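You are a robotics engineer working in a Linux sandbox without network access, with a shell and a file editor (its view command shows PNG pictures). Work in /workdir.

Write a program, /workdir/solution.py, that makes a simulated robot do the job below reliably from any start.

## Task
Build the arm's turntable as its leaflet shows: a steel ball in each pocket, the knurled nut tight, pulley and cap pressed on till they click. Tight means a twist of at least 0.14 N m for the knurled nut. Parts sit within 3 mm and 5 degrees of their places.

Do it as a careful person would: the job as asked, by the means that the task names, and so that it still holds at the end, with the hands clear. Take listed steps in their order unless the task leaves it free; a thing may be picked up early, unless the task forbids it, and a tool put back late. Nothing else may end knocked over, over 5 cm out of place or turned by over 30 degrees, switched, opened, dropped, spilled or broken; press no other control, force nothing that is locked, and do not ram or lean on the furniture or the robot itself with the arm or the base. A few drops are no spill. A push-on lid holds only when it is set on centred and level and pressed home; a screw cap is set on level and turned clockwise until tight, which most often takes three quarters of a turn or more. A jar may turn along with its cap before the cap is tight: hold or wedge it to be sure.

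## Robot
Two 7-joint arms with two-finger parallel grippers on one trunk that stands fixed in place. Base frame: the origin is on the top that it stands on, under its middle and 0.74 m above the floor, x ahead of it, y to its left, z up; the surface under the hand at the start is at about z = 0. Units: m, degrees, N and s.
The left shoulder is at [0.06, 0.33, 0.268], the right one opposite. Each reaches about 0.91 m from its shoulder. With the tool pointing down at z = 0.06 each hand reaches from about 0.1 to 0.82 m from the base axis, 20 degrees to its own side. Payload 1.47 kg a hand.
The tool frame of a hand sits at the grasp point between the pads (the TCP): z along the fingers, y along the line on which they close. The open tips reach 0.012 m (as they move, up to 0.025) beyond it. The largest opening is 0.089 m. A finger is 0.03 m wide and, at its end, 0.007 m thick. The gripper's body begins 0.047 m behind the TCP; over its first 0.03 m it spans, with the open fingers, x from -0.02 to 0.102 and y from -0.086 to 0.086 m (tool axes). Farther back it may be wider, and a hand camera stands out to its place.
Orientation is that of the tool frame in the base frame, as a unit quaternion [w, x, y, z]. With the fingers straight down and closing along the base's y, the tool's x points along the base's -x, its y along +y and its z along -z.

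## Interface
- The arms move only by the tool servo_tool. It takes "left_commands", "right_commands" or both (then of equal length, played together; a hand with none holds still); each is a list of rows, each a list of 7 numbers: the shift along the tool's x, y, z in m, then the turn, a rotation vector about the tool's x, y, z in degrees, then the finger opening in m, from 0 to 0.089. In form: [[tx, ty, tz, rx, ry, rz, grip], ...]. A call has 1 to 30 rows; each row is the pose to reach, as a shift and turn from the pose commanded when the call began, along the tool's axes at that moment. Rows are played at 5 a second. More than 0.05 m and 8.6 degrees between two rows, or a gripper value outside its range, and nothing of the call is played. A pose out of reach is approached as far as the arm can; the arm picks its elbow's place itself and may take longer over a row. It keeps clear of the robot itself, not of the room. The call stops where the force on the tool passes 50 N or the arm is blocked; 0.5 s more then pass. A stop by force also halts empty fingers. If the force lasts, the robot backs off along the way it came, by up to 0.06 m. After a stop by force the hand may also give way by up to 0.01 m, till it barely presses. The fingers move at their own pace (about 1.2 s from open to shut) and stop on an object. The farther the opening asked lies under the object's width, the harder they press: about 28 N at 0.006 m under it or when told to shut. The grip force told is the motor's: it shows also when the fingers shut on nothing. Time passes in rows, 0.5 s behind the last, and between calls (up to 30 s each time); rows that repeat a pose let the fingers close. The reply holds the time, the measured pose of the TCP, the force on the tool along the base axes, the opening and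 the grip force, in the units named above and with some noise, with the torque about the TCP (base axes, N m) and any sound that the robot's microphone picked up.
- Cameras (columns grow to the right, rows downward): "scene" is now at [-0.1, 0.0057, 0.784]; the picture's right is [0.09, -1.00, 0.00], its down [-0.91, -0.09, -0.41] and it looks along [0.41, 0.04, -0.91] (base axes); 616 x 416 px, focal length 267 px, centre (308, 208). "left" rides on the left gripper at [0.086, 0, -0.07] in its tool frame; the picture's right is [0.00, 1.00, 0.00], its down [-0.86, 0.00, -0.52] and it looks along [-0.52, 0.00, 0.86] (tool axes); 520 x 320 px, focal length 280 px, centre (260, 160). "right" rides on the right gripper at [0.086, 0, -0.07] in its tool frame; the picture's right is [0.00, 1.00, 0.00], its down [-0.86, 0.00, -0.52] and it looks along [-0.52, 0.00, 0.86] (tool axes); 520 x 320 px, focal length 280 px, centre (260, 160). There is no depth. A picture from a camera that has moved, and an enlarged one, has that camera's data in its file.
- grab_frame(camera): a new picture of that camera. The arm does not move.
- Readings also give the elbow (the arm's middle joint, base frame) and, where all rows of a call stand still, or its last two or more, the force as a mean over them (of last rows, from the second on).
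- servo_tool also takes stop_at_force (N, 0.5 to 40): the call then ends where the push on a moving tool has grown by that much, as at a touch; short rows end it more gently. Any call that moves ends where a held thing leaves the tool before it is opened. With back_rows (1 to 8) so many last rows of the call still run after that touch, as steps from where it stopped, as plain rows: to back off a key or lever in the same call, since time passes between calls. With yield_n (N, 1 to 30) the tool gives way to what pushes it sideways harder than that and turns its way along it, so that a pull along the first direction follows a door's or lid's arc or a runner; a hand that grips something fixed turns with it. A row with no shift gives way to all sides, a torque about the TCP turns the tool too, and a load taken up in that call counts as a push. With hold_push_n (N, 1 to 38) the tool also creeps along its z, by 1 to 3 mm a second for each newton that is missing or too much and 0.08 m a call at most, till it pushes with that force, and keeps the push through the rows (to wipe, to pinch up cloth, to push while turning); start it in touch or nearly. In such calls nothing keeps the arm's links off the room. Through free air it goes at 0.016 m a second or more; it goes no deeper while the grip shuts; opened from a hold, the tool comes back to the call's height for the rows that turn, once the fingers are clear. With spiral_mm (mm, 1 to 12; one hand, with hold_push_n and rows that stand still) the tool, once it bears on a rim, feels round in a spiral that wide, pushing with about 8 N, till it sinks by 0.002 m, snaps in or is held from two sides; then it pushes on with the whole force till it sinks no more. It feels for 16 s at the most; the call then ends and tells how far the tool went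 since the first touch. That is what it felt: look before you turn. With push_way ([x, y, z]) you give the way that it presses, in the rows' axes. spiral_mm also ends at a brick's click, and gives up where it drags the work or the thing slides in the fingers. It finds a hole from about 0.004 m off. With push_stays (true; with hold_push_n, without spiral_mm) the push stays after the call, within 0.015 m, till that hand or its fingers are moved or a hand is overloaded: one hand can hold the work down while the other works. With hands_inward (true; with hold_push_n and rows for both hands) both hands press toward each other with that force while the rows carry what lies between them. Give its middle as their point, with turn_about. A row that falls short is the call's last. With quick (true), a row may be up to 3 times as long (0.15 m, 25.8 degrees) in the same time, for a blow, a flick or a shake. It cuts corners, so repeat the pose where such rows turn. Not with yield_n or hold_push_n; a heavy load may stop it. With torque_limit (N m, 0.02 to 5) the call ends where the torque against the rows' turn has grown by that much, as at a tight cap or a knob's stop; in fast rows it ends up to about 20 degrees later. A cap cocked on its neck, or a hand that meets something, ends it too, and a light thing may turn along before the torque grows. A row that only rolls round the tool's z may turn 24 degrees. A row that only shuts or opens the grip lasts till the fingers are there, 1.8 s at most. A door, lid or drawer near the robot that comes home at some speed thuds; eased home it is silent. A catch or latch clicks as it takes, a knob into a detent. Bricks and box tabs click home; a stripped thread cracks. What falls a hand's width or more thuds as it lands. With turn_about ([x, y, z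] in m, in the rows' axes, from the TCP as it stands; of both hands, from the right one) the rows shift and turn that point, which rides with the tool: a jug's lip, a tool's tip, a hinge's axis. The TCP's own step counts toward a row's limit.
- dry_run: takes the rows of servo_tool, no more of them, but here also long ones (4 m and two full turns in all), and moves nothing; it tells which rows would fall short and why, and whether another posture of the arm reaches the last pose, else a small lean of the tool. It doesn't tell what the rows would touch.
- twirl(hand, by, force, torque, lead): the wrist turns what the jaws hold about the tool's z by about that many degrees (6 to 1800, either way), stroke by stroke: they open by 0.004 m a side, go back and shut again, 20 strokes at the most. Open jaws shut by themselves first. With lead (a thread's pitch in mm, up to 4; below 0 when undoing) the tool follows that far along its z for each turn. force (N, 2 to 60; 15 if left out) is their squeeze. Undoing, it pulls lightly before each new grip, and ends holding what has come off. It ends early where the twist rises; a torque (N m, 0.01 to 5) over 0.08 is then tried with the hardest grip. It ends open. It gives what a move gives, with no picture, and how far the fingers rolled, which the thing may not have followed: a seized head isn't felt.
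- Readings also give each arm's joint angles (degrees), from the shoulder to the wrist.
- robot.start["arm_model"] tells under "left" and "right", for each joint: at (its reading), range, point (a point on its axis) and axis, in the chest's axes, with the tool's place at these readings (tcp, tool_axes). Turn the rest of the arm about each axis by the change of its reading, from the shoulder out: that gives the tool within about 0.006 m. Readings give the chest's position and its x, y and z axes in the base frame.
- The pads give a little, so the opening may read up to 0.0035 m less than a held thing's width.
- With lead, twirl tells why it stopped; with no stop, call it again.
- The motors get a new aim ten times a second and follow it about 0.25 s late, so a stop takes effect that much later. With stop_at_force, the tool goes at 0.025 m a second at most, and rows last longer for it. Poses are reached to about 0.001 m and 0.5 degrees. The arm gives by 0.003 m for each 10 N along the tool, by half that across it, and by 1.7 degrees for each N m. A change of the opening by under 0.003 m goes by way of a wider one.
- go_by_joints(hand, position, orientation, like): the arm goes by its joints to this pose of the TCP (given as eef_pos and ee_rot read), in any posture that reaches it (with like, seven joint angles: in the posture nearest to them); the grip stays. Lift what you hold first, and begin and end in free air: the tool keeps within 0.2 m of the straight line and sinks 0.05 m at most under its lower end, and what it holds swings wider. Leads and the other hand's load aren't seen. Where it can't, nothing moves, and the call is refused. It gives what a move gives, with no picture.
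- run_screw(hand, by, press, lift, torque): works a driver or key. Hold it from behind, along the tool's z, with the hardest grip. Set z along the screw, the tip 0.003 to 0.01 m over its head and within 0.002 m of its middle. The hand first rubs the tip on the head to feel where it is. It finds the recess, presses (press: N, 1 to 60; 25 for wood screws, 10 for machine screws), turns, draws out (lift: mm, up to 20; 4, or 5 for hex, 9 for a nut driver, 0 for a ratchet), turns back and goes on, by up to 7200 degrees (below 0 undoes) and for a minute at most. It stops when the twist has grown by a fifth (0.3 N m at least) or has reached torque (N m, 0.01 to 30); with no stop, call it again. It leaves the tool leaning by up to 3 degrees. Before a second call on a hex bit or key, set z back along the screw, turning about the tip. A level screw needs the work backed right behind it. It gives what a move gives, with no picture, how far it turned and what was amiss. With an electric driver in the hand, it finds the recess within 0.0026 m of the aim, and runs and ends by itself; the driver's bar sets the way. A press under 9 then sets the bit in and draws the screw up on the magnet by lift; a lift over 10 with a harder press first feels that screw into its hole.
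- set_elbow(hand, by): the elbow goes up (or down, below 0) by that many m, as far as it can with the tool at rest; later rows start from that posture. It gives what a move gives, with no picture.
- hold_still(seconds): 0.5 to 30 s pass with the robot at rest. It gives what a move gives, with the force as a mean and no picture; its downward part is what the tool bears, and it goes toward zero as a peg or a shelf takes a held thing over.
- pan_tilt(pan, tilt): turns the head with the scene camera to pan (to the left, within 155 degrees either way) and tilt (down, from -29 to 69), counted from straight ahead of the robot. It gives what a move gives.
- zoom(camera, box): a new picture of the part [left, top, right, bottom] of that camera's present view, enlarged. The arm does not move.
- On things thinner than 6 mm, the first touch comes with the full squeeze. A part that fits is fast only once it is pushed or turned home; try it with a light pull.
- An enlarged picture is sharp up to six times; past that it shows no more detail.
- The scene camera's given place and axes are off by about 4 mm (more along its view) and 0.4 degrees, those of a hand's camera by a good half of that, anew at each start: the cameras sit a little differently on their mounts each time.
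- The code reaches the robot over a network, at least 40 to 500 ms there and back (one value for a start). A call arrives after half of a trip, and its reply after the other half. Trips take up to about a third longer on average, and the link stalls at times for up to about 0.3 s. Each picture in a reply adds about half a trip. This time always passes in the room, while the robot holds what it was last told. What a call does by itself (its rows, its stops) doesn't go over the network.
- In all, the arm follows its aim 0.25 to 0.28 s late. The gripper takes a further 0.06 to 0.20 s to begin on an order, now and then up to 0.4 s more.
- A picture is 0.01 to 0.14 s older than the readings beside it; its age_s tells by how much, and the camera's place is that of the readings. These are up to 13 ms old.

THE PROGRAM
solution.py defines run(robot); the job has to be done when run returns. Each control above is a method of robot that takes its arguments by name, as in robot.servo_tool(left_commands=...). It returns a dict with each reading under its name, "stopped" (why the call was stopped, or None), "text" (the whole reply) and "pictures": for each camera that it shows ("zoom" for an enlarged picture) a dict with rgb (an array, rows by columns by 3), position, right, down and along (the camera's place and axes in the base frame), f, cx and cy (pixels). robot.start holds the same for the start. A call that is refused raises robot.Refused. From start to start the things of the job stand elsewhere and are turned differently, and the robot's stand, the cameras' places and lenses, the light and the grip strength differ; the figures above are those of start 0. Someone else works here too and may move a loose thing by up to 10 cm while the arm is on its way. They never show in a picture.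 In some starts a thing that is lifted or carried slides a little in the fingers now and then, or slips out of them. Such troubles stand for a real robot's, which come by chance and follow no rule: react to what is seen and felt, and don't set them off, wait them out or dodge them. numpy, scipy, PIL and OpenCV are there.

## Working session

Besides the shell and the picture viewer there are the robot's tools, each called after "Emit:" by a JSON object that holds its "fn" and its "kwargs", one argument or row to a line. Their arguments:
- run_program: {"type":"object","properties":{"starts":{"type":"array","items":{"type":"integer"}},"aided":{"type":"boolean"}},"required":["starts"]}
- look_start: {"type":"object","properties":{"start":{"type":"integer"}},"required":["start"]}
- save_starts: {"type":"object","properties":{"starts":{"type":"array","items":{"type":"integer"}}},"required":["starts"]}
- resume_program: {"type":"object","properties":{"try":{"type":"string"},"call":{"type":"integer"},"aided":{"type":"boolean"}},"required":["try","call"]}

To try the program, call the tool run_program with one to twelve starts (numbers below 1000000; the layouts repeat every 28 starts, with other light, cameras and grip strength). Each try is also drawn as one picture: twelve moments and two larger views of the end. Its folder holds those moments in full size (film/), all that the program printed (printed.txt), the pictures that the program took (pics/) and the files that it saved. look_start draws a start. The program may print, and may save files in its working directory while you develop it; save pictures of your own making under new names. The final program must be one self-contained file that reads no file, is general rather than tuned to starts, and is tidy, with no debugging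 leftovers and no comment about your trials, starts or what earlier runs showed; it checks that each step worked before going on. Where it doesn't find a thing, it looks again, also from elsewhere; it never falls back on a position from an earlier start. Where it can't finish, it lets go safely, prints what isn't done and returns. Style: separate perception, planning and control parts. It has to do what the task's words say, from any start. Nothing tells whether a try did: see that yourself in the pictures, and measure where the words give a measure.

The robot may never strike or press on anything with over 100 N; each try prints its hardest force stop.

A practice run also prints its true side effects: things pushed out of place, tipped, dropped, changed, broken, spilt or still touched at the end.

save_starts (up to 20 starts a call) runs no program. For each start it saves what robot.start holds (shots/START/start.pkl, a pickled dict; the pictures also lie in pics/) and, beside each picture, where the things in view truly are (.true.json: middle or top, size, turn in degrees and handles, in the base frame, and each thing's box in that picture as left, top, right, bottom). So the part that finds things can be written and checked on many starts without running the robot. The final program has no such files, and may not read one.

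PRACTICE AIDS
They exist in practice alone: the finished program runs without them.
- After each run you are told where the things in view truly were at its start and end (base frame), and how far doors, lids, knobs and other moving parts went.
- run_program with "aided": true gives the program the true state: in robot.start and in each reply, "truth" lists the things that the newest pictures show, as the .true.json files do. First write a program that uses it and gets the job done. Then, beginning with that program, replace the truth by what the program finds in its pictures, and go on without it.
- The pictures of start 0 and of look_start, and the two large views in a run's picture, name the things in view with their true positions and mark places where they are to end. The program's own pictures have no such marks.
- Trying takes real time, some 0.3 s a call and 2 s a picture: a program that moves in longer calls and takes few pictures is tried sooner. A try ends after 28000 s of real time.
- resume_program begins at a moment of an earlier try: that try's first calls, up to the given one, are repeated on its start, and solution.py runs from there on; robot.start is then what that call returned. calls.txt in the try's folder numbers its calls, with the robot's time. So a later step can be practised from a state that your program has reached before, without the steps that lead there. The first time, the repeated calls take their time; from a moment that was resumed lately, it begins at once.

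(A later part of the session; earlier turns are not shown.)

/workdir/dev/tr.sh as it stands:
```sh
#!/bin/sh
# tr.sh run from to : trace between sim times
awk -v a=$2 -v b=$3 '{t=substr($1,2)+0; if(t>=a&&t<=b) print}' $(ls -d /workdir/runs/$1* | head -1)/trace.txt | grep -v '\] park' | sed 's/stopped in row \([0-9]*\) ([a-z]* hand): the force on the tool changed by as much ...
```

Emit:
{"fn": "run_program", "kwargs": {
  "starts": [1,2,4,5,7,9,11,10],
  "aided": true
}}

```text
start 1: the program ran to its end; ended at 986 s after 441 calls; force stops 0; side effects: none; picture: runs/024_start1/film.png
truly, at the start (base frame, m): turntable base middle [0.336, 0.039, 0.046], turned 167.0 degrees; ball cage middle [0.266, 0.234, 0.009], turned 164.0 degrees; steel ball middle [0.448, -0.222, 0.01], turned -39.0 degrees; steel ball middle [0.51, -0.154, 0.01], turned -83.0 degrees; steel ball middle [0.432, -0.128, 0.01], turned 25.0 degrees; platter middle [0.554, 0.224, 0.014], turned 157.0 degrees; sealed bearing middle [0.417, -0.303, 0.005], turned 49.0 degrees; brass washer middle [0.317, -0.219, 0.006], turned -85.0 degrees; toothed pulley middle [0.483, 0.013, 0.007], turned -174.0 degrees; knurled nut middle [0.394, -0.383, 0.011], turned -33.0 degrees; encoder cap middle [0.437, -0.173, 0.007], turned 100.0 degrees; turntable leaflet middle [0.635, -0.12, 0.133], turned -90.0 degrees; blue fuse middle [0.366, 0.355, 0.019], turned -90.0 degrees; red fuse middle [0.308, 0.355, 0.019], turned -90.0 degrees; thumb nut middle [0.448, 0.355, 0.007], turned -90.0 degrees; yellow fuse middle [0.25, 0.355, 0.019], turned -90.0 degrees
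truly, at the end (base frame, m): turntable base middle [0.336, 0.039, 0.046], turned 167.0 degrees; ball cage middle [0.336, 0.04, 0.025], turned 119.0 degrees; steel ball middle [0.33, -0.012, 0.025], turned -63.0 degrees; steel ball middle [0.36, -0.007, 0.025], turned -45.0 degrees; steel ball middle [0.371, 0.078, 0.025], turned -24.0 degrees; steel ball middle [0.3, 0.002, 0.025], turned -6.0 degrees; platter middle [0.335, 0.039, 0.049], turned 169.0 degrees; sealed bearing middle [0.335, 0.039, 0.062], turned 79.0 degrees; toothed pulley middle [0.335, 0.039, 0.05], turned -176.0 degrees; knurled nut middle [0.336, 0.039, 0.096], turned -83.0 degrees; encoder cap middle [0.336, 0.039, 0.106], turned 163.0 degrees; terminal block middle [0.32, 0.42, 0.011], turned -90.0 degrees; terminal block middle [0.392, 0.42, 0.011], turned -90.0 degrees; red fuse middle [0.308, 0.355, 0.019], turned -90.0 degrees; yellow fuse middle [0.25, 0.355, 0.019], turned -90.0 degrees; blue fuse middle [0.366, 0.355, 0.019], turned -90.0 degrees
[567] bearing: its outline does not show where it should
[654] washer: it did not come up with the hand
[939] encoder cap: it did not click
[981] The turntable is built.

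start 2: the program ran to its end; ended at 1312 s after 515 calls; force stops 0; side effects: none; picture: runs/024_start2/film.png
truly, at the start (base frame, m): turntable base middle [0.323, -0.02, 0.046], turned -90.0 degrees; ball cage middle [0.215, 0.196, 0.009], turned 155.0 degrees; steel ball middle [0.339, 0.112, 0.01], turned 130.0 degrees; steel ball middle [0.325, -0.175, 0.014], turned 103.0 degrees; steel ball middle [0.432, -0.178, 0.01], turned -68.0 degrees; steel ball middle [0.404, -0.342, 0.01], turned 11.0 degrees; steel ball middle [0.451, -0.321, 0.01], turned -137.0 degrees; steel ball middle [0.404, 0.164, 0.01], turned 164.0 degrees; platter middle [0.569, 0.227, 0.014], turned -4.0 degrees; sealed bearing middle [0.483, -0.08, 0.005], turned -144.0 degrees; brass washer middle [0.379, -0.193, 0.006], turned -93.0 degrees; toothed pulley middle [0.47, 0.106, 0.007], turned -90.0 degrees; knurled nut middle [0.482, -0.223, 0.011], turned -165.0 degrees; encoder cap middle [0.489, -0.172, 0.007], turned 170.0 degrees; turntable leaflet middle [0.634, -0.081, 0.133], turned -87.0 degrees; blue fuse middle [0.366, 0.355, 0.019], turned -90.0 degrees
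truly, at the end (base frame, m): turntable base middle [0.323, -0.02, 0.046], turned -90.0 degrees; ball cage middle [0.323, -0.02, 0.025], turned 153.0 degrees; steel ball middle [0.374, -0.013, 0.025], turned 97.0 degrees; steel ball middle [0.348, -0.068, 0.025], turned 169.0 degrees; steel ball middle [0.287, -0.057, 0.025], turned 6.0 degrees; steel ball middle [0.3, 0.025, 0.025], turned 71.0 degrees; platter middle [0.323, -0.021, 0.049], turned 69.0 degrees; sealed bearing middle [0.323, -0.021, 0.062], turned 117.0 degrees; nylon spacer middle [0.323, -0.02, 0.074], turned 29.0 degrees; brass washer middle [0.323, -0.02, 0.082], turned -61.0 degrees; toothed pulley middle [0.323, -0.021, 0.05], turned -123.0 degrees; knurled nut middle [0.323, -0.02, 0.096], turned 58.0 degrees; encoder cap middle [0.323, -0.02, 0.106], turned -179.0 degrees; terminal block middle [0.32, 0.42, 0.011], turned -90.0 degrees; terminal block middle [0.392, 0.42, 0.011], turned -90.0 degrees; red fuse middle [0.308, 0.355, 0.019], turned -90.0 degrees
[845] bearing: it does not go down on the spindle
[890] bearing: it slid in the fingers
[1255] encoder cap: it did not click
[1306] The turntable is built.

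start 4: the program ran to its end; ended at 942 s after 487 calls; force stops 0; side effects: none; picture: runs/024_start4/film.png
truly, at the start (base frame, m): turntable base middle [0.18, 0.01, 0.046], turned 117.0 degrees; ball cage middle [0.166, 0.196, 0.009], turned -177.0 degrees; steel ball middle [0.474, -0.315, 0.01], turned -2.0 degrees; steel ball middle [0.149, -0.123, 0.01], turned 3.0 degrees; steel ball middle [0.352, -0.358, 0.01], turned -30.0 degrees; steel ball middle [0.48, -0.179, 0.01], turned -85.0 degrees; steel ball middle [0.373, 0.025, 0.01], turned 146.0 degrees; steel ball middle [0.449, -0.05, 0.01], turned 14.0 degrees; steel ball middle [0.281, -0.321, 0.01], turned 159.0 degrees; steel ball middle [0.305, -0.082, 0.01], turned -57.0 degrees; steel ball middle [0.35, -0.1, 0.01], turned -87.0 degrees; steel ball middle [0.236, -0.305, 0.01], turned -127.0 degrees; platter middle [0.509, 0.232, 0.014], turned -1.0 degrees; sealed bearing middle [0.324, 0.056, 0.005], turned -5.0 degrees; nylon spacer middle [0.438, -0.228, 0.007], turned -14.0 degrees; brass washer middle [0.36, -0.204, 0.007], turned -115.0 degrees
truly, at the end (base frame, m): turntable base middle [0.18, 0.01, 0.046], turned 117.0 degrees; ball cage middle [0.181, 0.01, 0.025], turned 168.0 degrees; steel ball middle [0.215, -0.029, 0.025], turned 4.0 degrees; steel ball middle [0.207, 0.055, 0.025], turned 80.0 degrees; steel ball middle [0.176, 0.063, 0.025], turned -166.0 degrees; steel ball middle [0.146, 0.049, 0.025], turned -91.0 degrees; steel ball middle [0.228, 0.03, 0.025], turned -74.0 degrees; steel ball middle [0.187, -0.041, 0.025], turned -152.0 degrees; platter middle [0.181, 0.01, 0.049], turned -74.0 degrees; sealed bearing middle [0.181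, 0.01, 0.062], turned -34.0 degrees; nylon spacer middle [0.181, 0.01, 0.074], turned 46.0 degrees; brass washer middle [0.18, 0.011, 0.082], turned -106.0 degrees; toothed pulley middle [0.181, 0.01, 0.05], turned 69.0 degrees; knurled nut middle [0.051, -0.091, 0.011], turned -171.0 degrees; encoder cap middle [0.313, -0.322, 0.007], turned 169.0 degrees; terminal block middle [0.32, 0.42, 0.011], turned -90.0 degrees
[641] knurled nut: the left arm refused: it found no way there; nothing moved
[668] knurled nut: it has to be gripped afresh, upright and centred
[697] knurled nut: it has to be gripped afresh, upright and centred
[722] knurled nut: it was not where it had been seen
[744] knurled nut: it was not where it had been seen
[766] knurled nut: it was not where it had been seen
[787] knurled nut: it was not where it had been seen
[808] knurled nut: it was not where it had been seen
[830] knurled nut: it was not where it had been seen
[850] knurled nut: it was not where it had been seen
[870] knurled nut: it was not where it had been seen
[892] knurled nut: it was not where it had been seen
[913] knurled nut: it was not where it had been seen
[935] knurled nut: it was not where it had been seen
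[935] Not done: knurled nut, encoder cap (the knurled nut could not be fitted).

start 5: the program ran to its end; ended at 1016 s after 418 calls; force stops 1, the hardest at 50 N; side effects: none; picture: runs/024_start5/film.png
truly, at the start (base frame, m): turntable base middle [0.224, -0.016, 0.046], turned 61.0 degrees; ball cage middle [0.222, 0.17, 0.009], turned 84.0 degrees; steel ball middle [0.355, -0.168, 0.014], turned -81.0 degrees; steel ball middle [0.478, -0.146, 0.01], turned -32.0 degrees; steel ball middle [0.407, -0.282, 0.01], turned -117.0 degrees; steel ball middle [0.084, -0.13, 0.01], turned -38.0 degrees; steel ball middle [0.451, -0.092, 0.01], turned 141.0 degrees; steel ball middle [0.411, 0.135, 0.01], turned -81.0 degrees; steel ball middle [0.395, -0.385, 0.01], turned -76.0 degrees; steel ball middle [0.495, -0.022, 0.01], turned 65.0 degrees; platter middle [0.567, 0.23, 0.014], turned -77.0 degrees; sealed bearing middle [0.318, -0.352, 0.005], turned -67.0 degrees; nylon spacer middle [0.48, 0.116, 0.007], turned -106.0 degrees; brass washer middle [0.269, -0.179, 0.006], turned -126.0 degrees; toothed pulley middle [0.461, 0.047, 0.007], turned -77.0 degrees; knurled nut middle [0.354, -0.014, 0.011], turned 175.0 degrees
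truly, at the end (base frame, m): turntable base middle [0.224, -0.016, 0.046], turned 61.0 degrees; ball cage middle [0.223, -0.016, 0.025], turned 40.0 degrees; steel ball middle [0.235, 0.034, 0.025], turned -51.0 degrees; steel ball middle [0.263, 0.017, 0.025], turned -76.0 degrees; steel ball middle [0.203, 0.032, 0.025], turned -162.0 degrees; steel ball middle [0.244, -0.064, 0.025], turned 126.0 degrees; steel ball middle [0.184, -0.05, 0.025], turned -174.0 degrees; platter middle [0.223, -0.016, 0.049], turned -60.0 degrees; sealed bearing middle [0.224, -0.016, 0.062], turned -35.0 degrees; nylon spacer middle [0.224, -0.016, 0.074], turned -150.0 degrees; brass washer middle [0.224, -0.016, 0.082], turned 179.0 degrees; toothed pulley middle [0.223, -0.016, 0.05], turned -91.0 degrees; knurled nut middle [0.224, -0.016, 0.096], turned -41.0 degrees; encoder cap middle [0.224, -0.016, 0.106], turned -127.0 degrees; terminal block middle [0.32, 0.42, 0.011], turned -90.0 degrees; terminal block middle [0.392, 0.42, 0.011], turned -90.0 degrees
[655] washer: it was not where it had been seen
[690] washer: the right hand did not get there (stopped in row 18 (right hand): the held thing left the tool; the commanded pose is now the measured one)
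[734] washer: it has to be laid flat and gripped afresh
[1008] The turntable is built.

start 7: the program ran to its end; ended at 1159 s after 627 calls; force stops 0; side effects: none; picture: runs/024_start7/film.png
truly, at the start (base frame, m): turntable base middle [0.305, -0.024, 0.046], turned 11.0 degrees; ball cage middle [0.329, 0.221, 0.009], turned 39.0 degrees; steel ball middle [0.321, 0.089, 0.01], turned -80.0 degrees; steel ball middle [0.461, -0.217, 0.01], turned -158.0 degrees; steel ball middle [0.146, -0.048, 0.01], turned -42.0 degrees; steel ball middle [0.266, 0.092, 0.01], turned 31.0 degrees; steel ball middle [0.461, -0.067, 0.01], turned -9.0 degrees; steel ball middle [0.43, -0.126, 0.01], turned -82.0 degrees; steel ball middle [0.209, -0.033, 0.01], turned -73.0 degrees; steel ball middle [0.148, -0.116, 0.01], turned -48.0 degrees; steel ball middle [0.195, -0.08, 0.01], turned -84.0 degrees; platter middle [0.605, 0.219, 0.014], turned -50.0 degrees; sealed bearing middle [0.359, -0.331, 0.005], turned -150.0 degrees; nylon spacer middle [0.182, -0.35, 0.007], turned 114.0 degrees; brass washer middle [0.356, -0.171, 0.006], turned -113.0 degrees; toothed pulley middle [0.451, 0.005, 0.007], turned 12.0 degrees
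truly, at the end (base frame, m): turntable base middle [0.305, -0.024, 0.046], turned 11.0 degrees; ball cage middle [0.305, -0.024, 0.025], turned -21.0 degrees; steel ball middle [0.255, -0.038, 0.025], turned -65.0 degrees; steel ball middle [0.355, -0.012, 0.025], turned 6.0 degrees; steel ball middle [0.308, 0.026, 0.025], turned -22.0 degrees; steel ball middle [0.336, 0.017, 0.025], turned -13.0 degrees; steel ball middle [0.272, -0.065, 0.025], turned 50.0 degrees; steel ball middle [0.333, -0.067, 0.025], turned 24.0 degrees; platter middle [0.305, -0.025, 0.049], turned -81.0 degrees; sealed bearing middle [0.305, -0.024, 0.062], turned 167.0 degrees; nylon spacer middle [0.305, -0.024, 0.074], turned 116.0 degrees; brass washer middle [0.305, -0.025, 0.082], turned -82.0 degrees; toothed pulley middle [0.305, -0.025, 0.05], turned -19.0 degrees; knurled nut middle [0.305, -0.024, 0.096], turned 179.0 degrees; encoder cap middle [0.112, -0.259, 0.007], turned -178.0 degrees; terminal block middle [0.32, 0.42, 0.011], turned -90.0 degrees
[510] platter: its outline does not show where it should
[889] encoder cap: it did not come up with the hand
[910] encoder cap: it did not come up with the hand
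[930] encoder cap: it did not come up with the hand
[950] encoder cap: it did not come up with the hand
[970] encoder cap: it did not come up with the hand
[990] encoder cap: it did not come up with the hand
[1010] encoder cap: it did not come up with the hand
[1031] encoder cap: it did not come up with the hand
[1051] encoder cap: it did not come up with the hand
[1070] encoder cap: it did not come up with the hand
[1091] encoder cap: it did not come up with the hand
[1111] encoder cap: it did not come up with the hand
[1130] encoder cap: it did not come up with the hand
[1150] encoder cap: it did not come up with the hand
[1150] Not done: encoder cap (the encoder cap could not be fitted).

start 9: the program ran to its end; ended at 966 s after 490 calls; force stops 0; side effects: none; picture: runs/024_start9/film.png
truly, at the start (base frame, m): turntable base middle [0.326, -0.032, 0.046], turned -92.0 degrees; ball cage middle [0.25, 0.171, 0.009], turned 171.0 degrees; steel ball middle [0.499, -0.004, 0.01], turned 20.0 degrees; steel ball middle [0.437, -0.145, 0.01], turned 73.0 degrees; steel ball middle [0.485, -0.168, 0.01], turned 74.0 degrees; platter middle [0.52, 0.242, 0.014], turned -11.0 degrees; sealed bearing middle [0.484, -0.318, 0.005], turned -140.0 degrees; nylon spacer middle [0.45, -0.062, 0.007], turned -163.0 degrees; brass washer middle [0.272, -0.174, 0.006], turned -90.0 degrees; toothed pulley middle [0.482, 0.069, 0.007], turned -8.0 degrees; knurled nut middle [0.379, -0.329, 0.011], turned -106.0 degrees; encoder cap middle [0.512, -0.105, 0.007], turned 18.0 degrees; turntable leaflet middle [0.647, -0.099, 0.133], turned -90.0 degrees; blue fuse middle [0.366, 0.355, 0.019], turned -90.0 degrees; thumb nut middle [0.448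, 0.355, 0.007], turned -90.0 degrees; red fuse middle [0.308, 0.355, 0.019], turned -90.0 degrees
truly, at the end (base frame, m): turntable base middle [0.326, -0.032, 0.046], turned -92.0 degrees; ball cage middle [0.326, -0.031, 0.025], turned 125.0 degrees; steel ball middle [0.375, -0.048, 0.025], turned -69.0 degrees; steel ball middle [0.326, -0.084, 0.025], turned 155.0 degrees; steel ball middle [0.328, 0.021, 0.025], turned 5.0 degrees; steel ball middle [0.356, -0.075, 0.025], turned 118.0 degrees; platter middle [0.326, -0.032, 0.049], turned -11.0 degrees; sealed bearing middle [0.326, -0.032, 0.062], turned -95.0 degrees; nylon spacer middle [0.327, -0.032, 0.074], turned 167.0 degrees; brass washer middle [0.326, -0.032, 0.082], turned -90.0 degrees; toothed pulley middle [0.326, -0.032, 0.05], turned -39.0 degrees; knurled nut middle [0.326, -0.032, 0.096], turned 101.0 degrees; encoder cap middle [0.326, -0.032, 0.106], turned -17.0 degrees; terminal block middle [0.32, 0.42, 0.011], turned -90.0 degrees; terminal block middle [0.392, 0.42, 0.011], turned -90.0 degrees; red fuse middle [0.308, 0.355, 0.019], turned -90.0 degrees
[76] ball cage: its outline does not show where it should
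[623] knurled nut: it slid in the fingers
[838] encoder cap: it did not click
[878] encoder cap: it did not click
[918] encoder cap: it did not click
[961] The turntable is built.

start 11: the program ran to its end; ended at 1018 s after 520 calls; force stops 0; side effects: none; picture: runs/024_start11/film.png
truly, at the start (base frame, m): turntable base middle [0.363, -0.437, 0.046], turned -86.0 degrees; ball cage middle [0.135, -0.175, 0.009], turned -62.0 degrees; steel ball middle [0.256, -0.408, 0.01], turned 10.0 degrees; steel ball middle [0.453, -0.561, 0.01], turned -132.0 degrees; steel ball middle [0.119, -0.671, 0.01], turned -44.0 degrees; steel ball middle [0.153, -0.714, 0.01], turned -123.0 degrees; steel ball middle [0.424, -0.604, 0.01], turned -104.0 degrees; steel ball middle [0.382, -0.299, 0.01], turned 128.0 degrees; steel ball middle [0.218, -0.507, 0.01], turned 90.0 degrees; steel ball middle [0.262, -0.766, 0.01], turned -23.0 degrees; steel ball middle [0.491, -0.667, 0.01], turned 151.0 degrees; steel ball middle [0.13, -0.402, 0.01], turned 111.0 degrees; platter middle [0.469, -0.165, 0.014], turned -18.0 degrees; sealed bearing middle [0.541, -0.306, 0.005], turned 101.0 degrees; nylon spacer middle [0.338, -0.322, 0.007], turned 173.0 degrees; brass washer middle [0.292, -0.601, 0.01], turned -116.0 degrees
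truly, at the end (base frame, m): turntable base middle [0.363, -0.437, 0.046], turned -86.0 degrees; ball cage middle [0.363, -0.437, 0.025], turned -112.0 degrees; steel ball middle [0.375, -0.487, 0.025], turned 102.0 degrees; steel ball middle [0.352, -0.388, 0.025], turned 113.0 degrees; steel ball middle [0.318, -0.465, 0.025], turned 103.0 degrees; steel ball middle [0.383, -0.389, 0.025], turned 63.0 degrees; platter middle [0.362, -0.437, 0.049], turned -48.0 degrees; sealed bearing middle [0.363, -0.437, 0.062], turned 57.0 degrees; nylon spacer middle [0.363, -0.437, 0.074], turned 158.0 degrees; brass washer middle [0.364, -0.436, 0.09], turned -72.0 degrees; toothed pulley middle [0.362, -0.437, 0.05], turned 162.0 degrees; knurled nut middle [0.372, -0.745, 0.011], turned 90.0 degrees; encoder cap middle [0.499, -0.547, 0.007], turned 96.0 degrees; pleated filter middle [0.368, 0.555, 0.012], turned -90.0 degrees; head body middle [0.338, 0.672, 0.047], turned -90.0 degrees; light ring middle [0.458, 0.635, 0.006], turned -90.0 degrees
[102] ball cage: the right hand did not get there (stopped in row 9 (right hand): the held thing left the tool; the commanded pose is now the measured one)
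[615] platter: its outline does not show where it should
[784] washer: it does not sit in its place
[1004] Not done: washer, knurled nut, encoder cap (no washer is to be seen).

start 10: the program ran to its end; ended at 1034 s after 517 calls; force stops 0; side effects: none; picture: runs/024_start10/film.png
truly, at the start (base frame, m): turntable base middle [0.314, -0.408, 0.046], turned -90.0 degrees; ball cage middle [0.236, -0.185, 0.009], turned -136.0 degrees; steel ball middle [0.436, -0.641, 0.01], turned -24.0 degrees; steel ball middle [0.097, -0.527, 0.01], turned 137.0 degrees; steel ball middle [0.478, -0.445, 0.01], turned -17.0 degrees; steel ball middle [0.115, -0.691, 0.01], turned 33.0 degrees; steel ball middle [0.277, -0.742, 0.01], turned -124.0 degrees; steel ball middle [0.501, -0.535, 0.01], turned -171.0 degrees; steel ball middle [0.507, -0.602, 0.01], turned 152.0 degrees; steel ball middle [0.316, -0.563, 0.014], turned -21.0 degrees; steel ball middle [0.337, -0.726, 0.01], turned 167.0 degrees; platter middle [0.449, -0.183, 0.014], turned 133.0 degrees; sealed bearing middle [0.207, -0.363, 0.005], turned -166.0 degrees; nylon spacer middle [0.471, -0.492, 0.007], turned -1.0 degrees; brass washer middle [0.349, -0.612, 0.007], turned -89.0 degrees; toothed pulley middle [0.482, -0.365, 0.007], turned -42.0 degrees
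truly, at the end (base frame, m): turntable base middle [0.314, -0.408, 0.046], turned -90.0 degrees; ball cage middle [0.315, -0.407, 0.025], turned 164.0 degrees; steel ball middle [0.318, -0.459, 0.025], turned 12.0 degrees; steel ball middle [0.365, -0.421, 0.025], turned -124.0 degrees; platter middle [0.315, -0.408, 0.049], turned 116.0 degrees; sealed bearing middle [0.314, -0.408, 0.062], turned 137.0 degrees; nylon spacer middle [0.314, -0.408, 0.074], turned -17.0 degrees; brass washer middle [0.317, -0.409, 0.09], turned -41.0 degrees; toothed pulley middle [0.315, -0.408, 0.05], turned -29.0 degrees; knurled nut middle [0.427, -0.572, 0.011], turned 176.0 degrees; encoder cap middle [0.356, -0.715, 0.007], turned -19.0 degrees
[670] bearing: it does not go down on the spindle
[755] washer: it was not where it had been seen
[800] washer: it does not sit in its place
[1019] Not done: washer, knurled nut, encoder cap (no washer is to be seen).
```

```bash
cd /workdir; tail -qn1 runs/024*/trace.txt; echo; dev/tr.sh 024_start7 860 915 | grep -vE 'go_by| pic '
```

```text
[986s c441] real 2117.8151750564575 cpu 157.156825009 MB 220.408
[1034s c517] real 2258.716539144516 cpu 289.183010312 MB 229.096
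[1018s c520] real 2055.081258535385 cpu 323.310333915 MB 230.46
[1312s c515] real 3291.1938030719757 cpu 210.35451308 MB 224.432
[942s c487] real 1941.0723178386688 cpu 223.657668992 MB 222.432
[1016s c418] real 2141.0963430404663 cpu 170.678206057 MB 210.504
[1159s c627] real 2515.3642506599426 cpu 212.394393591 MB 225.036
[966s c490] real 2246.323746442795 cpu 168.411298496 MB 222.976

[874s c399]   twirl r 0 {'by': 720,'lead': 1.25,'torque': 0.2} [305,-24.4,115.1] [-77,0] F [-0.5,-0.1,-1.2] o 49.2 0 fingers rolled: 567 strokes: 6 stopped: the twist at the wrist rose to th
[875s c400]   servo r 1  [305,-24.4,115.1] [-77,0] F [0.5,0.4,0.1] o 41.1 0.1 
[876s c401]   servo r 4  [304.4,-24.1,164.8] [-77,0] F [0.2,0.7,-0.3] o 41.1 0.1 
[876s c402]   fit knurled nut at [304.4,-23.4,84.5] shift [-0.1,0.4] support 1.2 
[876s c402]   plan_grasp ('left',[116,-256,0],(240,30,[7.5,0,24.4],9.39,0.4))
[876s c402]   plan_grasp ('right',[116,-256,0],(240,30,[7.5,0,24.4],4.58,0.4))
[876s c402] grasp right encoder cap
[876s c402]   plan_grasp ('right',[116,-256,0],(240,30,[7.5,0,24.4],4.58,0.4))
[881s c404]   servo r 1  [146.2,-204,127.1] [-120,30] F [-0.6,0.5,-0.1] o 29.8 0 
[881s c405]   detect [('cap',119,-249,0.8)]
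[881s c405]   fit encoder cap at [115.8,-255,0] shift [-3.2,-6] support 0.87 
[881s c405]   plan_grasp ('right',[115.8,-255,0],(240,30,[7.5,0,24.4],4.05,0.2))
[883s c406]   servo r 4  [128.3,-234.5,67.1] [-120,30] F [0.4,0,0.8] o 29.8 0.1 
[883s c407]   fit encoder cap at [115.5,-255.4,0] shift [-0.3,-0.4] support 1.26 
[886s c409]   servo r 11 {'stop_at_force': 3} [118.6,-250.6,31.7] [-120,30] F [0.9,-0.1,-0.7] o 29.8 0.1 
[888s c410]   servo r 1  [118.8,-250.6,31.9] [-120,30] F [-1.1,0.9,1] o 20 16.2 
[888s c411]   fit encoder cap at [115.3,-255.5,-0.2] shift [0.1,-0.1] support 0.91 
[888s c411]   inspect_grip ([6.8,-0.1,25.2],'was',[6.9,0,25.1])
[889s c412]   servo r 9 {'stop_at_force': 12} [118.3,-251.1,41.5] [-120,30] F [0,0.1,0.3] o 20 16.4 right hand out of reach,approached as far as the arm can: row 4 (row 4: the arm would meet
[889s c412] PRINT encoder cap: it did not come up with the hand
[889s c412] clear_hands
[890s c413]   servo r 7 {'stop_at_force': 12} [118.2,-251.2,41.4] [-120,30] F [0.1,-0.1,-0.2] o 20 16.1 right hand out of reach,approached as far as the arm can: row 1 (row 1: the arm would 
[891s c414]   servo r 1  [118.2,-251.2,41.4] [-120,30] F [-0.9,-1,-0.2] o 27.3 0.1 
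[892s c415]   servo r 3  [131.1,-229.1,84.7] [-120,30] F [-0.2,-0.3,0.9] o 27.3 0 
[892s c415] look_round 
[894s c416]   servo r 3  [132.3,-229,134.6] [-120,30] F [0.4,-0.2,-0.5] o 27.3 0.1 
[896s c418]   detect [('cap',117,-257,1),('ring',248,-236,0.95)]
[896s c418]   plan_grasp ('left',[117.1,-257.4,0],(225,30,[7.5,0,24.4],9.47,0.48))
[896s c418]   plan_grasp ('right',[117.1,-257.4,0],(225,30,[7.5,0,24.4],4.82,0.48))
[896s c418] grasp right encoder cap
[896s c418]   plan_grasp ('right',[117.1,-257.4,0],(225,30,[7.5,0,24.4],4.82,0.48))
[901s c420]   servo r 1  [159.8,-214.6,127.4] [-135,30] F [-0.9,0.5,0] o 30.5 0.1 
[901s c421]   detect [('cap',122,-251,0.8)]
[901s c421]   fit encoder cap at [116.9,-256.8,0] shift [-5.3,-5.4] support 0.87 
[901s c421]   plan_grasp ('right',[116.9,-256.8,0],(225,30,[7.5,0,24.4],4.5,0.42))
[903s c422]   servo r 4  [134.2,-240.4,67.2] [-135,30] F [-0.9,-0.9,-0.2] o 30.5 0 
[903s c423]   fit encoder cap at [116.6,-257,0] shift [-0.2,-0.2] support 1.25 
[906s c425]   servo r 10 {'stop_at_force': 3} [121,-253.6,32.2] [-135,30] F [0.5,-0.5,-0.7] o 30.5 0.1 
[908s c426]   servo r 1  [121,-253.7,32.2] [-135,30] F [0,0.7,0.4] o 19.9 16.1 
[908s c427]   fit encoder cap at [117.1,-256,0.5] shift [-1,-0.1] support 0.89 
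[908s c427]   inspect_grip ([8.2,-0.1,24.5],'was',[7.3,0,25])
[910s c428]   servo r 9 {'stop_at_force': 12} [120.9,-253.8,33.8] [-135,30] F [-0.6,0,-0.3] o 19.9 15.6 right hand out of reach,approached as far as the arm can: row 2 (row 2: the arm would 
[910s c428] PRINT encoder cap: it did not come up with the hand
[910s c428] clear_hands
[911s c429]   servo r 9 {'stop_at_force': 12} [120.9,-253.8,34.7] [-135,30] F [-0.3,0.2,0.5] o 19.9 15.6 right hand out of reach,approached as far as the arm can: row 2 (row 2: the arm would
[912s c430]   servo r 1  [120.9,-253.8,34.7] [-135,30] F [0.3,-0.2,0.3] o 26.9 0.1 
[914s c431]   servo r 3  [136.7,-236.4,78.3] [-135,30] F [0.4,-0.1,-1.1] o 26.9 0.1 
[914s c431] look_round 
[915s c432]   servo r 3  [136,-235.9,134.7] [-135,30] F [0.4,-1.2,0.1] o 26.9 0.1 
```

```bash
cd /workdir && dev/tr.sh 024_start4 625 770 | grep -vE ' pic '
```

```text
[627s c332]   servo l 5 {'hold_push_n': 8,'spiral_mm': 2} [181.8,9.8,103.1] [150,-0] F [-0.5,0,2.1] o 25.2 25.9 the left tool went since the first touch: [-0.001,0.0011,-0.0104] stopped in r
[628s c333]   servo l 1  [181.8,9.9,103] [150,-0] F [-0.1,-0.5,0.3] o 33.1 0.1 
[630s c334]   servo l 4  [182.7,11.5,153] [150,-0] F [-0.3,0.7,-0.9] o 33.1 0.1 
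[630s c335]   fit washer at [179.7,10.8,80] shift [-0.7,0.9] support 0.72 err[-0.3,-0.2,0] z0.08 tilt0
[630s c335]   plan_grasp ('left',[183.5,-206.9,0],(180,0,[0,0,18.7],5.78,0))
[630s c335]   plan_grasp ('right',[183.5,-206.9,0],(210,21,[5.9,0,19.2],4.02,0))
[630s c335] grasp left knurled nut
[630s c335]   plan_grasp ('left',[183.5,-206.9,0],(180,0,[0,0,18.7],5.78,0))
[630s c336] REFUSED go_by_joints it found no way there; nothing moved {'hand': 'left','position': [0.18350111675055575,-0.2068535115612372,0.13968018446405184],'orientation': [7.132995026494
[641s c337]   go_by l 0  [380.2,198.5,318] [158,0] F [-0.4,0.1,-1.2] o 33.1 0 
[641s c338] REFUSED go_by_joints it found no way there; nothing moved {'hand': 'left','position': [0.18350111675055575,-0.2068535115612372,0.13968018446405184],'orientation': [7.132995026494
[641s c338] PRINT knurled nut: the left arm refused: it found no way there; nothing moved
[641s c338] clear_hands
[642s c339]   servo l 1  [380.3,198.3,318.1] [158,0] F [0.6,0.2,0.2] o 40.4 0.2 
[642s c339]   plan_grasp ('left',[183.5,-206.9,0],(150,0,[0,0,18.7],5.81,0))
[642s c339]   plan_grasp ('right',[183.5,-206.9,0],(210,21,[5.9,0,19.2],4.02,0))
[642s c339] grasp right knurled nut
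[650s c340]   go_by l 0  [299.8,500.1,349.3] [-145,-0] F [0.6,0.4,0.6] o 40.4 0.1 
[650s c340]   plan_grasp ('right',[183.5,-206.9,0],(210,21,[5.9,0,19.2],4.02,0))
[654s c341]   go_by r 0  [219.4,-186.8,133.5] [-150,21] F [-0.3,-0.1,-0.2] o 26.1 0 
[656s c342]   servo r 1  [219.3,-186.8,133.4] [-150,21] F [0.3,-0.1,0] o 43.9 0.1 
[656s c343]   detect [('nut',184,-208,0.96),('ring',248,-196,1)]
[656s c343]   fit knurled nut at [183.3,-208.5,0] shift [-0.2,-0.6] support 0.8 err[-0.7,0.5,0] z0 tilt0
[656s c343]   plan_grasp ('right',[183.3,-208.5,0],(210,21,[5.9,0,19.2],3.88,0))
[659s c344]   servo r 4  [196.8,-201.7,68.3] [-150,21] F [0.7,-0.4,0.5] o 43.9 0.3 
[659s c345]   fit knurled nut at [183.1,-208.5,0] shift [-0.2,0] support 1.02 err[-0.9,0.5,0] z0 tilt0
[663s c347]   servo r 11 {'stop_at_force': 3} [184.9,-207.9,29.3] [-150,21] F [-0.2,0.6,0.2] o 43.9 0 
[665s c348]   servo r 1  [185,-207.9,29.5] [-150,21] F [0.5,0.6,0.4] o 33.4 26.6 
[665s c349]   fit knurled nut at [182.8,-208.8,0.2] shift [0.3,-0.1] support 0.64 err[-1.2,0.2,0.2] z0 tilt0
[665s c349]   inspect_grip ([4.7,-0.1,19.3],'was',[5,-0,19.1])
[668s c350]   servo r 9 {'stop_at_force': 12} [185.3,-207.1,64.4] [-150,21] F [-0.2,1.1,0.1] o 33.4 27 
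[668s c350] bring_over_spindle right
[668s c350] PRINT knurled nut: it has to be gripped afresh,upright and centred
[668s c350] clear_hands
[668s c350] set_down right
[672s c353]   servo r 10  [101.4,-213.8,66.3] [-120,21] F [0.4,0.2,-0.4] o 33.4 27.5 
[675s c354]   servo r 11 {'stop_at_force': 3} [101.6,-212.2,29.6] [-120,21] F [1.2,-0.2,0.4] o 33.4 27.3 TOUCH row 11
[676s c355]   servo r 1  [101.5,-212.2,29.6] [-120,21] F [-0.6,-0.3,-0.3] o 40.7 0.1 
[678s c356]   servo r 4  [101.4,-213.7,78.1] [-120,21] F [-0.3,0.8,0] o 40.7 0 
[678s c356]   plan_grasp ('left',[100,-215.1,0],(240,0,[0,0,18.7],7.16,0.29))
[678s c356]   plan_grasp ('right',[100,-215.1,0],(255,30,[5.5,0,20.4],4.86,0))
[678s c356] grasp right knurled nut
[678s c356]   plan_grasp ('right',[100,-215.1,0],(255,30,[5.5,0,20.4],4.86,0))
[682s c357]   servo r 3  [102.2,-215,133.3] [-120,21] F [-0.2,0,-0.2] o 40.7 0 
[684s c358]   go_by r 0  [116.3,-157.3,126.7] [-105,30] F [1.1,-0.3,0.1] o 40.7 0 
[685s c359]   servo r 1  [116.3,-157.4,126.8] [-105,30] F [0.9,0.7,-0.4] o 43.6 0.1 
[685s c360]   detect [('nut',101,-211,0.9)]
[685s c360]   fit knurled nut at [100.6,-213.5,0] shift [-0.4,-2.4] support 0.85 err[-0.4,-0.5,0] z0 tilt0
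[685s c360]   plan_grasp ('right',[100.6,-213.5,0],(255,30,[5.5,0,20.4],4.79,0))
[688s c361]   servo r 4  [108.6,-188.7,65.8] [-105,30] F [0.1,0.1,-0.5] o 43.6 0.1 
[688s c362]   fit knurled nut at [100.5,-213.8,0] shift [-0.1,-0.3] support 0.81 err[-0.5,-0.8,0] z0 tilt0
[692s c364]   servo r 11 {'stop_at_force': 3} [101.7,-209.8,29.2] [-105,30] F [-0.4,0.3,1] o 43.6 0 
[694s c365]   servo r 1  [101.7,-209.8,29.3] [-105,30] F [0.5,-0.7,-0.7] o 33.8 27.1 
[694s c366]   fit knurled nut at [99.6,-214.4,0.2] shift [0.9,-0.2] support 0.4 err[-1.4,-1.4,0.2] z0 tilt0
[694s c366]   inspect_grip (None,'was',[5.9,0,18.9])
[697s c367]   servo r 9 {'stop_at_force': 12} [102.3,-209.3,63.8] [-105,30] F [0.9,-0.1,0.1] o 33.8 27.3 
[697s c367] bring_over_spindle right
[697s c367] PRINT knurled nut: it has to be gripped afresh,upright and centred
[697s c367] clear_hands
[697s c367] set_down right
[706s c370]   servo r 24  [53.9,-93.8,66.2] [150,30] F [0.6,0,0] o 33.8 27 
[709s c371]   servo r 11 {'stop_at_force': 3} [55.1,-93.3,29.5] [150,30] F [0.2,0.1,0.1] o 33.8 26.7 TOUCH row 11
[710s c372]   servo r 1  [54,-93.3,29.3] [150,30] F [0.3,-0.4,0.2] o 40.6 0 
[711s c373]   servo r 4  [52.8,-91.9,78.6] [150,30] F [-1.2,0,-0.5] o 40.6 0.1 
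[711s c373]   plan_grasp ('left',[50,-90.1,0],(150,21,[5.9,0,19.2],8.03,0.57))
[711s c373]   plan_grasp ('right',[50,-90.1,0],(135,21,[5.9,0,19.2],6.92,0))
[711s c373] grasp right knurled nut
[711s c373]   plan_grasp ('right',[50,-90.1,0],(135,21,[5.9,0,19.2],6.92,0))
[718s c374]   servo r 3  [50.2,-91.7,134.3] [150,30] F [0.1,-0.4,0.2] o 40.6 0.1 
[720s c375]   go_by r 0  [79.2,-119.4,134.3] [135,21] F [-0.1,0.2,0] o 40.6 0 
[722s c376]   servo r 1  [79.2,-119.4,134.4] [135,21] F [-0.5,0.3,0.7] o 43.4 0 
[722s c377]   detect []
[722s c377] PRINT knurled nut: it was not where it had been seen
[722s c377] clear_hands
[724s c378]   servo r 1  [79.2,-119.4,134.3] [135,21] F [0.1,0,0.5] o 50.4 0.1 
[725s c379]   servo r 3  [93.4,-131.3,180.4] [135,21] F [0.3,-0.4,0.4] o 50.4 0.1 
[725s c379] look_round  
[728s c380]   go_by r 0  [153.9,-135.2,267.5] [-149,2] F [0.3,-0.2,-0.2] o 50.4 0 
[730s c381]   go_by r 0  [186.5,-127.9,313.2] [-112,-9] F [0.3,0.6,0.4] o 50.4 0 
[731s c382]   go_by r 0  [59.5,-124.9,239.3] [-75,-15] F [-0.2,0.5,-0.2] o 50.4 0.1 
[731s c383]   detect [('nut',50,-91,0.97)]
[731s c383]   plan_grasp ('left',[50,-91.1,0],(150,21,[5.9,0,19.2],7.95,0.55))
[731s c383]   plan_grasp ('right',[50,-91.1,0],(135,21,[5.9,0,19.2],6.89,0))
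[731s c383] grasp right knurled nut
[731s c383]   plan_grasp ('right',[50,-91.1,0],(135,21,[5.9,0,19.2],6.89,0))
[739s c384]   go_by r 0  [177.3,-124.1,302.7] [-111,-9] F [-0.7,-0.6,-0.8] o 50.4 0 
[740s c385]   go_by r 0  [137,-126,245.6] [-148,2] F [-0.3,0,0.1] o 50.4 0 
[743s c386]   go_by r 0  [79.6,-119.9,133.7] [135,21] F [0.5,0.8,0.2] o 50.4 0.2 
[744s c387]   servo r 1  [79.6,-119.7,133.9] [135,21] F [-0.6,-0.6,0.1] o 43.9 0 
[744s c388]   detect []
[744s c388] PRINT knurled nut: it was not where it had been seen
[744s c388] clear_hands
[746s c389]   servo r 1  [79.6,-119.7,133.9] [135,21] F [-0.3,-0.2,0.2] o 50.7 0 
[748s c390]   servo r 3  [91,-132.8,180.1] [135,21] F [0.5,-1.1,-0.2] o 50.7 0.3 
[748s c390] look_round  
[751s c391]   go_by r 0  [153.3,-138.5,267.7] [-150,2] F [0.3,0.5,-0.3] o 50.7 0.1 
[752s c392]   go_by r 0  [186.5,-129.8,313.8] [-112,-8] F [0.3,0.1,0.1] o 50.7 0 
[754s c393]   go_by r 0  [59.3,-126.3,239.1] [-75,-15] F [-0.5,0.4,0.7] o 50.7 0.1 
[754s c394]   detect [('nut',51,-91,0.98)]
[754s c394]   plan_grasp ('left',[51,-91.1,0],(150,21,[5.9,0,19.2],7.89,0.55))
[754s c394]   plan_grasp ('right',[51,-91.1,0],(135,21,[5.9,0,19.2],6.86,0))
[754s c394] grasp right knurled nut
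[754s c394]   plan_grasp ('right',[51,-91.1,0],(135,21,[5.9,0,19.2],6.86,0))
[761s c395]   go_by r 0  [177.1,-124.6,302.3] [-110,-9] F [-0.1,-0.6,0.2] o 50.7 0.1 
[763s c396]   go_by r 0  [137.2,-126.5,245.6] [-148,2] F [-0.3,0.2,-0.4] o 50.7 0 
[765s c397]   go_by r 0  [80.4,-120.3,134.2] [135,21] F [0.4,0.3,0.3] o 50.7 0.1 
[766s c398]   servo r 1  [80.3,-120.5,134] [135,21] F [0.5,-0.8,-0.2] o 44.1 0 
[766s c399]   detect []
[766s c399] PRINT knurled nut: it was not where it had been seen
[766s c399] clear_hands
[768s c400]   servo r 1  [80.3,-120.5,133.9] [135,21] F [-0.7,0.1,0.5] o 51 0.1 
[769s c401]   servo r 3  [94,-136.6,179] [135,21] F [-0.4,-0.9,-0.1] o 51 0.2 
[769s c401] look_round  
```

```bash
cd /workdir && dev/tr.sh 024_start11 740 830 260 | grep -vE 'go_by|plan_grasp'; echo ......; dev/tr.sh 024_start10 755 803 260 | grep -vE 'go_by|plan_grasp'
```

```text
[740s c383]   servo r 12  [363.4,-435.7,134.7] [-120,0] F [0,0.7,0.2] o 19 16.6 
[740s c384]   pic 124 {'camera': 'right','box': [68,22,450,256]}
[740s c384]   fit platter at [363.1,-437.4,35] shift [-0.2,-0.5] support 1.82 err[1.1,-0.4,0] z0.035 tilt0
[742s c385]   servo r 2  [363.3,-435.6,134.7] [-120,0] F [-1.2,0.4,0.1] o 19 16.4 
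[742s c386]   pic 125 {'camera': 'right','box': [204,183,317,253]}
[742s c386]   fit spacer at [363.6,-437,105.7] shift [-0.1,0.1] support 0.86 err[0.6,-1,-0.3] z0.106 tilt0
[742s c386]   inspect_grip ([-0.8,0.3,23.9],'was',[-0.9,0.2,23.9])
[742s c386] seat_part right 
[745s c387]   servo r 11 {'stop_at_force': 8} [363.6,-436,96.2] [-120,-0] F [-1.1,-0.3,6.7] o 19 17.4 
[746s c388]   servo r 1  [363.5,-435.9,96.2] [-120,-0] F [0.3,0.6,-0.2] o 26 0 
[748s c389]   servo r 4  [362.7,-436.4,153.5] [-120,-0] F [-0.5,0,0.7] o 26 0.1 
[748s c390]   pic 126 {'camera': 'right','box': [205,118,317,187]}
[748s c390]   fit spacer at [363.3,-437.4,67] shift [0.1,-0.2] support 0.75 err[0.3,-0.4,0] z0.067 tilt0
[748s c390] grasp right washer
[754s c392]   servo r 1  [286.8,-598.4,138.8] [150,0] F [-0.2,-1.2,0.2] o 31.9 0.1 
[754s c393]   pic 127 {'camera': 'right','box': [128,27,393,190]}
[754s c393]   detect [('washer',289,-600,1),('ring',334,-595,1),('ring',334,-638,1),('ring',291,-638,0.99),('ring',334,-553,0.99),('ring',292,-553,0.99),('ring',249,-638,0.98),('ring',249,-553,0.98),('ring',249,-595,0.98),('ring',307,-609,0.92),('ring',281,-61
[754s c393]   fit washer at [290.8,-601.4,4] shift [0.4,-0.6] support 0.66 err[-1.2,-0.4,-4] z0.008 tilt0
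[759s c395]   servo r 4  [289.2,-602.7,68.7] [105,12] F [-0.2,0.1,-0.1] o 31.9 0 
[759s c396]   pic 128 {'camera': 'right','box': [183,102,331,194]}
[759s c396]   fit washer at [290.9,-597.8,4] shift [0.1,3.6] support 0.95 err[-1.1,3.2,-4] z0.008 tilt0
[759s c396]   triangulate [292.3,-602.3,8.8] err[0.3,-1.3,0.8] z0.008 tilt0
[762s c397]   servo r 3  [289.6,-602.9,133.7] [105,12] F [0.2,0.4,-0.3] o 31.9 0.1 
[765s c399]   servo r 4  [304.2,-600.2,71.2] [180,21] F [-0.4,1.3,-0.7] o 31.9 0 
[765s c400]   pic 129 {'camera': 'right','box': [187,104,335,195]}
[765s c400]   fit washer at [291.8,-601.4,8] shift [0,0] support 1.17 err[-0.2,-0.4,0] z0.008 tilt0
[765s c400]   triangulate [292.1,-601.8,8.1] err[0.1,-0.8,0.1] z0.008 tilt0
[768s c402]   servo r 11 {'stop_at_force': 3} [290.3,-601.9,32.7] [180,21] F [-0.1,0.8,-0.6] o 31.9 0 
[770s c403]   servo r 1  [289.7,-598.8,33] [-180,21] F [-0.7,5.7,2.4] o 26.1 16 
[770s c404]   pic 130 {'camera': 'right','box': [187,154,333,244]}
[770s c404]   fit washer at [290,-599.2,6.9] shift [1.8,0.2] support 0.91 err[-2,-0.2,-1.1] z0.008 tilt1
[770s c404]   inspect_grip ([8.7,0.2,23.6],'was',[10.4,0,22.9])
[773s c405]   servo r 8 {'stop_at_force': 12} [290.1,-599.2,61.2] [-180,21] F [0,0.8,-1] o 26.1 16.8 
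[773s c405] bring_over_spindle right
[777s c407]   servo r 15  [363.7,-435.7,130.7] [-150,21] F [-0.3,0,0.5] o 26.1 15.8 
[777s c408]   pic 131 {'camera': 'right','box': [40,0,482,272]}
[777s c408]   fit platter at [363.2,-437.8,35] shift [-0,-0.6] support 1.68 err[1.2,-0.8,0] z0.035 tilt0
[779s c409]   servo r 2  [363.6,-435.7,130.7] [-150,21] F [-0.3,-0.3,-0.9] o 26.1 16.1 
[779s c410]   pic 132 {'camera': 'right','box': [188,157,333,246]}
[779s c410]   fit washer at [364.3,-436.6,105.1] shift [-0,0.2] support 0.87 err[-0.7,-1.6,-0.9] z0.106 tilt1
[779s c410]   inspect_grip ([8.7,0.3,23.6],'was',[8.7,0.2,23.6])
[779s c410] seat_part right 
[781s c411]   servo r 7 {'stop_at_force': 8} [363,-436.8,108.4] [-150,21] F [1.4,0.2,-0.3] o 25.1 14.7 TOUCH row 7
[783s c412]   servo r 1  [361.7,-436,108.5] [-150,21] F [0.3,0.9,-0.2] o 33.1 0.1 
[784s c413]   servo r 4  [361.7,-434.4,158] [-150,22] F [-0.4,0.4,0.1] o 33.1 0.2 
[784s c414]   pic 133 {'camera': 'right','box': [191,70,341,162]}
[784s c414]   fit washer at [361.1,-439.3,80] shift [-2.1,-1.8] support 0.31 err[-2.9,-3.3,2] z0.078 tilt43
[784s c414] PRINT washer: it does not sit in its place
[784s c414] clear_hands
[786s c415]   servo r 1  [361.6,-434.6,157.7] [-150,21] F [-0.2,1.1,0.4] o 40.4 0 
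[786s c415] look_round 
[788s c417]   pic 134 {'camera': 'right','box': [36,0,482,275]}
[788s c417]   detect [('cap',499,-548,0.99),('ring',376,-555,0.98),('ring',249,-555,0.98),('ring',333,-555,0.97)]
[788s c417] look_for_stray washer 
[792s c419]   pic 135 {'camera': 'right','box': [43,0,475,266]}
[795s c421]   pic 136 {'camera': 'right','box': [44,0,478,267]}
[801s c423]   pic 137 {'camera': 'right','box': [42,0,475,267]}
[801s c423]   on spindle None err[-0.8,-1.5,-78] z0.078 tilt43
[801s c423]   stray [([364,-437,86],0.71)] err[0.2,-1.2,8] z0.078 tilt43
[801s c423] survey
[814s c425]   pic 138 {'camera': 'scene','box': [338,109,484,208]}
[814s c425]   detect []
[814s c426]   pic 139 {'camera': 'scene','box': [272,145,432,252]}
[814s c426]   detect []
[814s c427]   pic 140 {'camera': 'scene','box': [193,187,369,306]}
[814s c427]   detect [('ring',241,20,0.67),('ring',312,16,0.59)]
[814s c428]   pic 141 {'camera': 'scene','box': [293,70,424,158]}
[814s c428]   detect []
[814s c429]   pic 142 {'camera': 'scene','box': [231,98,373,194]}
[814s c429]   detect []
[814s c430]   pic 143 {'camera': 'scene','box': [158,131,313,236]}
[814s c430]   detect [('ring',385,21,0.87)]
[814s c430] look_round  
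[823s c432]   pic 144 {'camera': 'right','box': [36,0,483,275]}
[823s c432]   detect []
[823s c432] look_round  
[828s c434]   pic 145 {'camera': 'right','box': [36,0,485,276]}
[828s c434]   detect [('ring',292,-597,0.97),('ring',293,-554,0.97),('ring',250,-597,0.96),('ring',250,-555,0.96)]
[828s c434] look_round  
......
[755s c383]   servo r 1  [405.6,-624.9,128] [165,30] F [-0.8,-1.4,0.2] o 32.1 0 
[755s c384]   pic 116 {'camera': 'right','box': [126,21,393,185]}
[755s c384]   detect [('ring',387,-559,0.95),('ring',384,-639,0.94),('ring',346,-641,0.94),('ring',305,-640,0.94),('ring',376,-549,0.85),('ring',346,-559,0.84),('ring',332,-639,0.8),('ring',290,-639,0.58),('ring',400,-623,0.56)]
[755s c384] PRINT washer: it was not where it had been seen
[755s c384] clear_hands
[756s c385]   servo r 1  [405.6,-624.8,128] [165,30] F [0.1,-0.8,-1] o 39.5 0.1 
[758s c386]   servo r 3  [429.8,-630.6,172.1] [165,30] F [-0.4,0,0.5] o 39.5 0.2 
[758s c386] look_round  
[761s c388]   pic 117 {'camera': 'right','box': [37,0,485,276]}
[761s c388]   detect [('nut',426,-571,1),('washer',349,-611,1),('cap',356,-713,1),('ring',375,-552,0.98),('ring',291,-594,0.97),('ring',291,-636,0.97),('ring',333,-594,0.97),('ring',291,-552,0.97),('ring',333,-552,0.97),('ring',249,-552,0.96),('ring',249,-636,
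[761s c388] grasp right washer
[768s c390]   servo r 1  [407.2,-610.9,128] [180,30] F [-0.2,0,0] o 32 0.1 
[768s c391]   pic 118 {'camera': 'right','box': [128,20,395,185]}
[768s c391]   detect [('washer',343,-611,0.95),('ring',291,-637,0.98),('ring',333,-637,0.97),('ring',305,-637,0.96),('ring',383,-635,0.96),('ring',347,-637,0.95),('ring',304,-599,0.94),('ring',387,-558,0.93),('ring',367,-615,0.9),('ring',346,-557,0.8),('ring',
[768s c391]   fit washer at [347.4,-610.8,4] shift [-0.4,0] support 0.6 err[-1.6,1.2,0] z0.004 tilt5
[773s c393]   servo r 4  [348.3,-613.3,70.8] [120,12] F [0.1,-0.6,-1.1] o 32 0.1 
[773s c394]   pic 119 {'camera': 'right','box': [185,101,333,192]}
[773s c394]   fit washer at [349.1,-611,4] shift [1.6,-0.1] support 0.88 err[0.1,1,0] z0.004 tilt5
[773s c394]   triangulate [349.1,-611.1,4.8] err[0.1,0.9,0.8] z0.004 tilt5
[777s c396]   servo r 11 {'stop_at_force': 3} [346.8,-607.3,31.4] [120,12] F [-0.1,0,0.1] o 32 0 TOUCH row 11
[779s c397]   servo r 1  [346.9,-607.6,31.8] [120,12] F [-0.7,-0.1,0.1] o 26 22.1 
[779s c398]   pic 120 {'camera': 'right','box': [187,153,333,243]}
[779s c398]   fit washer at [348.2,-611.2,4.9] shift [1,0.4] support 0.75 err[-0.8,0.8,0.9] z0.004 tilt5
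[779s c398]   inspect_grip ([9.5,0.4,24.2],'was',[10.4,-0,24])
[781s c399]   servo r 8 {'stop_at_force': 12} [347.8,-607.4,62.6] [120,12] F [-0.4,-0.1,-0.3] o 26 22.3 
[781s c399] bring_over_spindle right
[786s c401]   servo r 19  [310.5,-405.7,132.2] [165,12] F [0.6,-0.2,0.2] o 26 22.3 
[786s c402]   pic 121 {'camera': 'right','box': [48,0,470,260]}
[786s c402]   fit platter at [315.2,-407.2,35] shift [1.1,-0.9] support 1.8 err[0.2,0.8,0] z0.035 tilt0
[788s c403]   servo r 2  [311.3,-405.3,132.2] [165,12] F [0.1,0.2,-0.1] o 26 22.6 
[788s c404]   pic 122 {'camera': 'right','box': [189,155,333,244]}
[788s c404]   fit washer at [314.8,-406.4,105.2] shift [0,-0.1] support 0.5 err[-1.2,0.6,1.2] z0.104 tilt5
[788s c404]   inspect_grip ([9.4,0.3,24.2],'was',[9.5,0.4,24.2])
[788s c404] seat_part right 
[790s c405]   servo r 7 {'stop_at_force': 8} [311.8,-407,115.8] [165,12] F [-0.3,0.1,-0.3] o 26 22.3 TOUCH row 7
[796s c406]   servo r 5 {'hold_push_n': 8,'spiral_mm': 2} [312.1,-407.6,109.5] [165,12] F [0,0.2,1.1] o 25.3 20.3 the right tool went since the first touch: [-0.0009,-0.0009,-0.0049] stopped in row 5 (right hand): it sank and bears again,or is held from two si
[798s c407]   servo r 2 {'stop_at_force': 8} [312.5,-407.7,109.2] [165,12] F [-0.4,-0.3,1.2] o 25.3 20.2 TOUCH row 2
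[799s c408]   servo r 1  [312.5,-407.7,109.1] [165,12] F [0.1,-0.1,0.2] o 33.3 0 
[800s c409]   servo r 4  [311.4,-407.4,159.6] [165,12] F [0.6,-0.2,-0.2] o 33.3 0 
[800s c410]   pic 123 {'camera': 'right','box': [187,83,330,171]}
[800s c410]   fit washer at [314.8,-407.5,80] shift [-0.4,-0.3] support 0.36 err[-2.2,1.5,3] z0.077 tilt49
[800s c410] PRINT washer: it does not sit in its place
[800s c410] clear_hands
[802s c411]   servo r 1  [311.5,-407.4,159.5] [165,12] F [-0.4,0.5,-0.5] o 40.7 0 
[802s c411] look_round 
```

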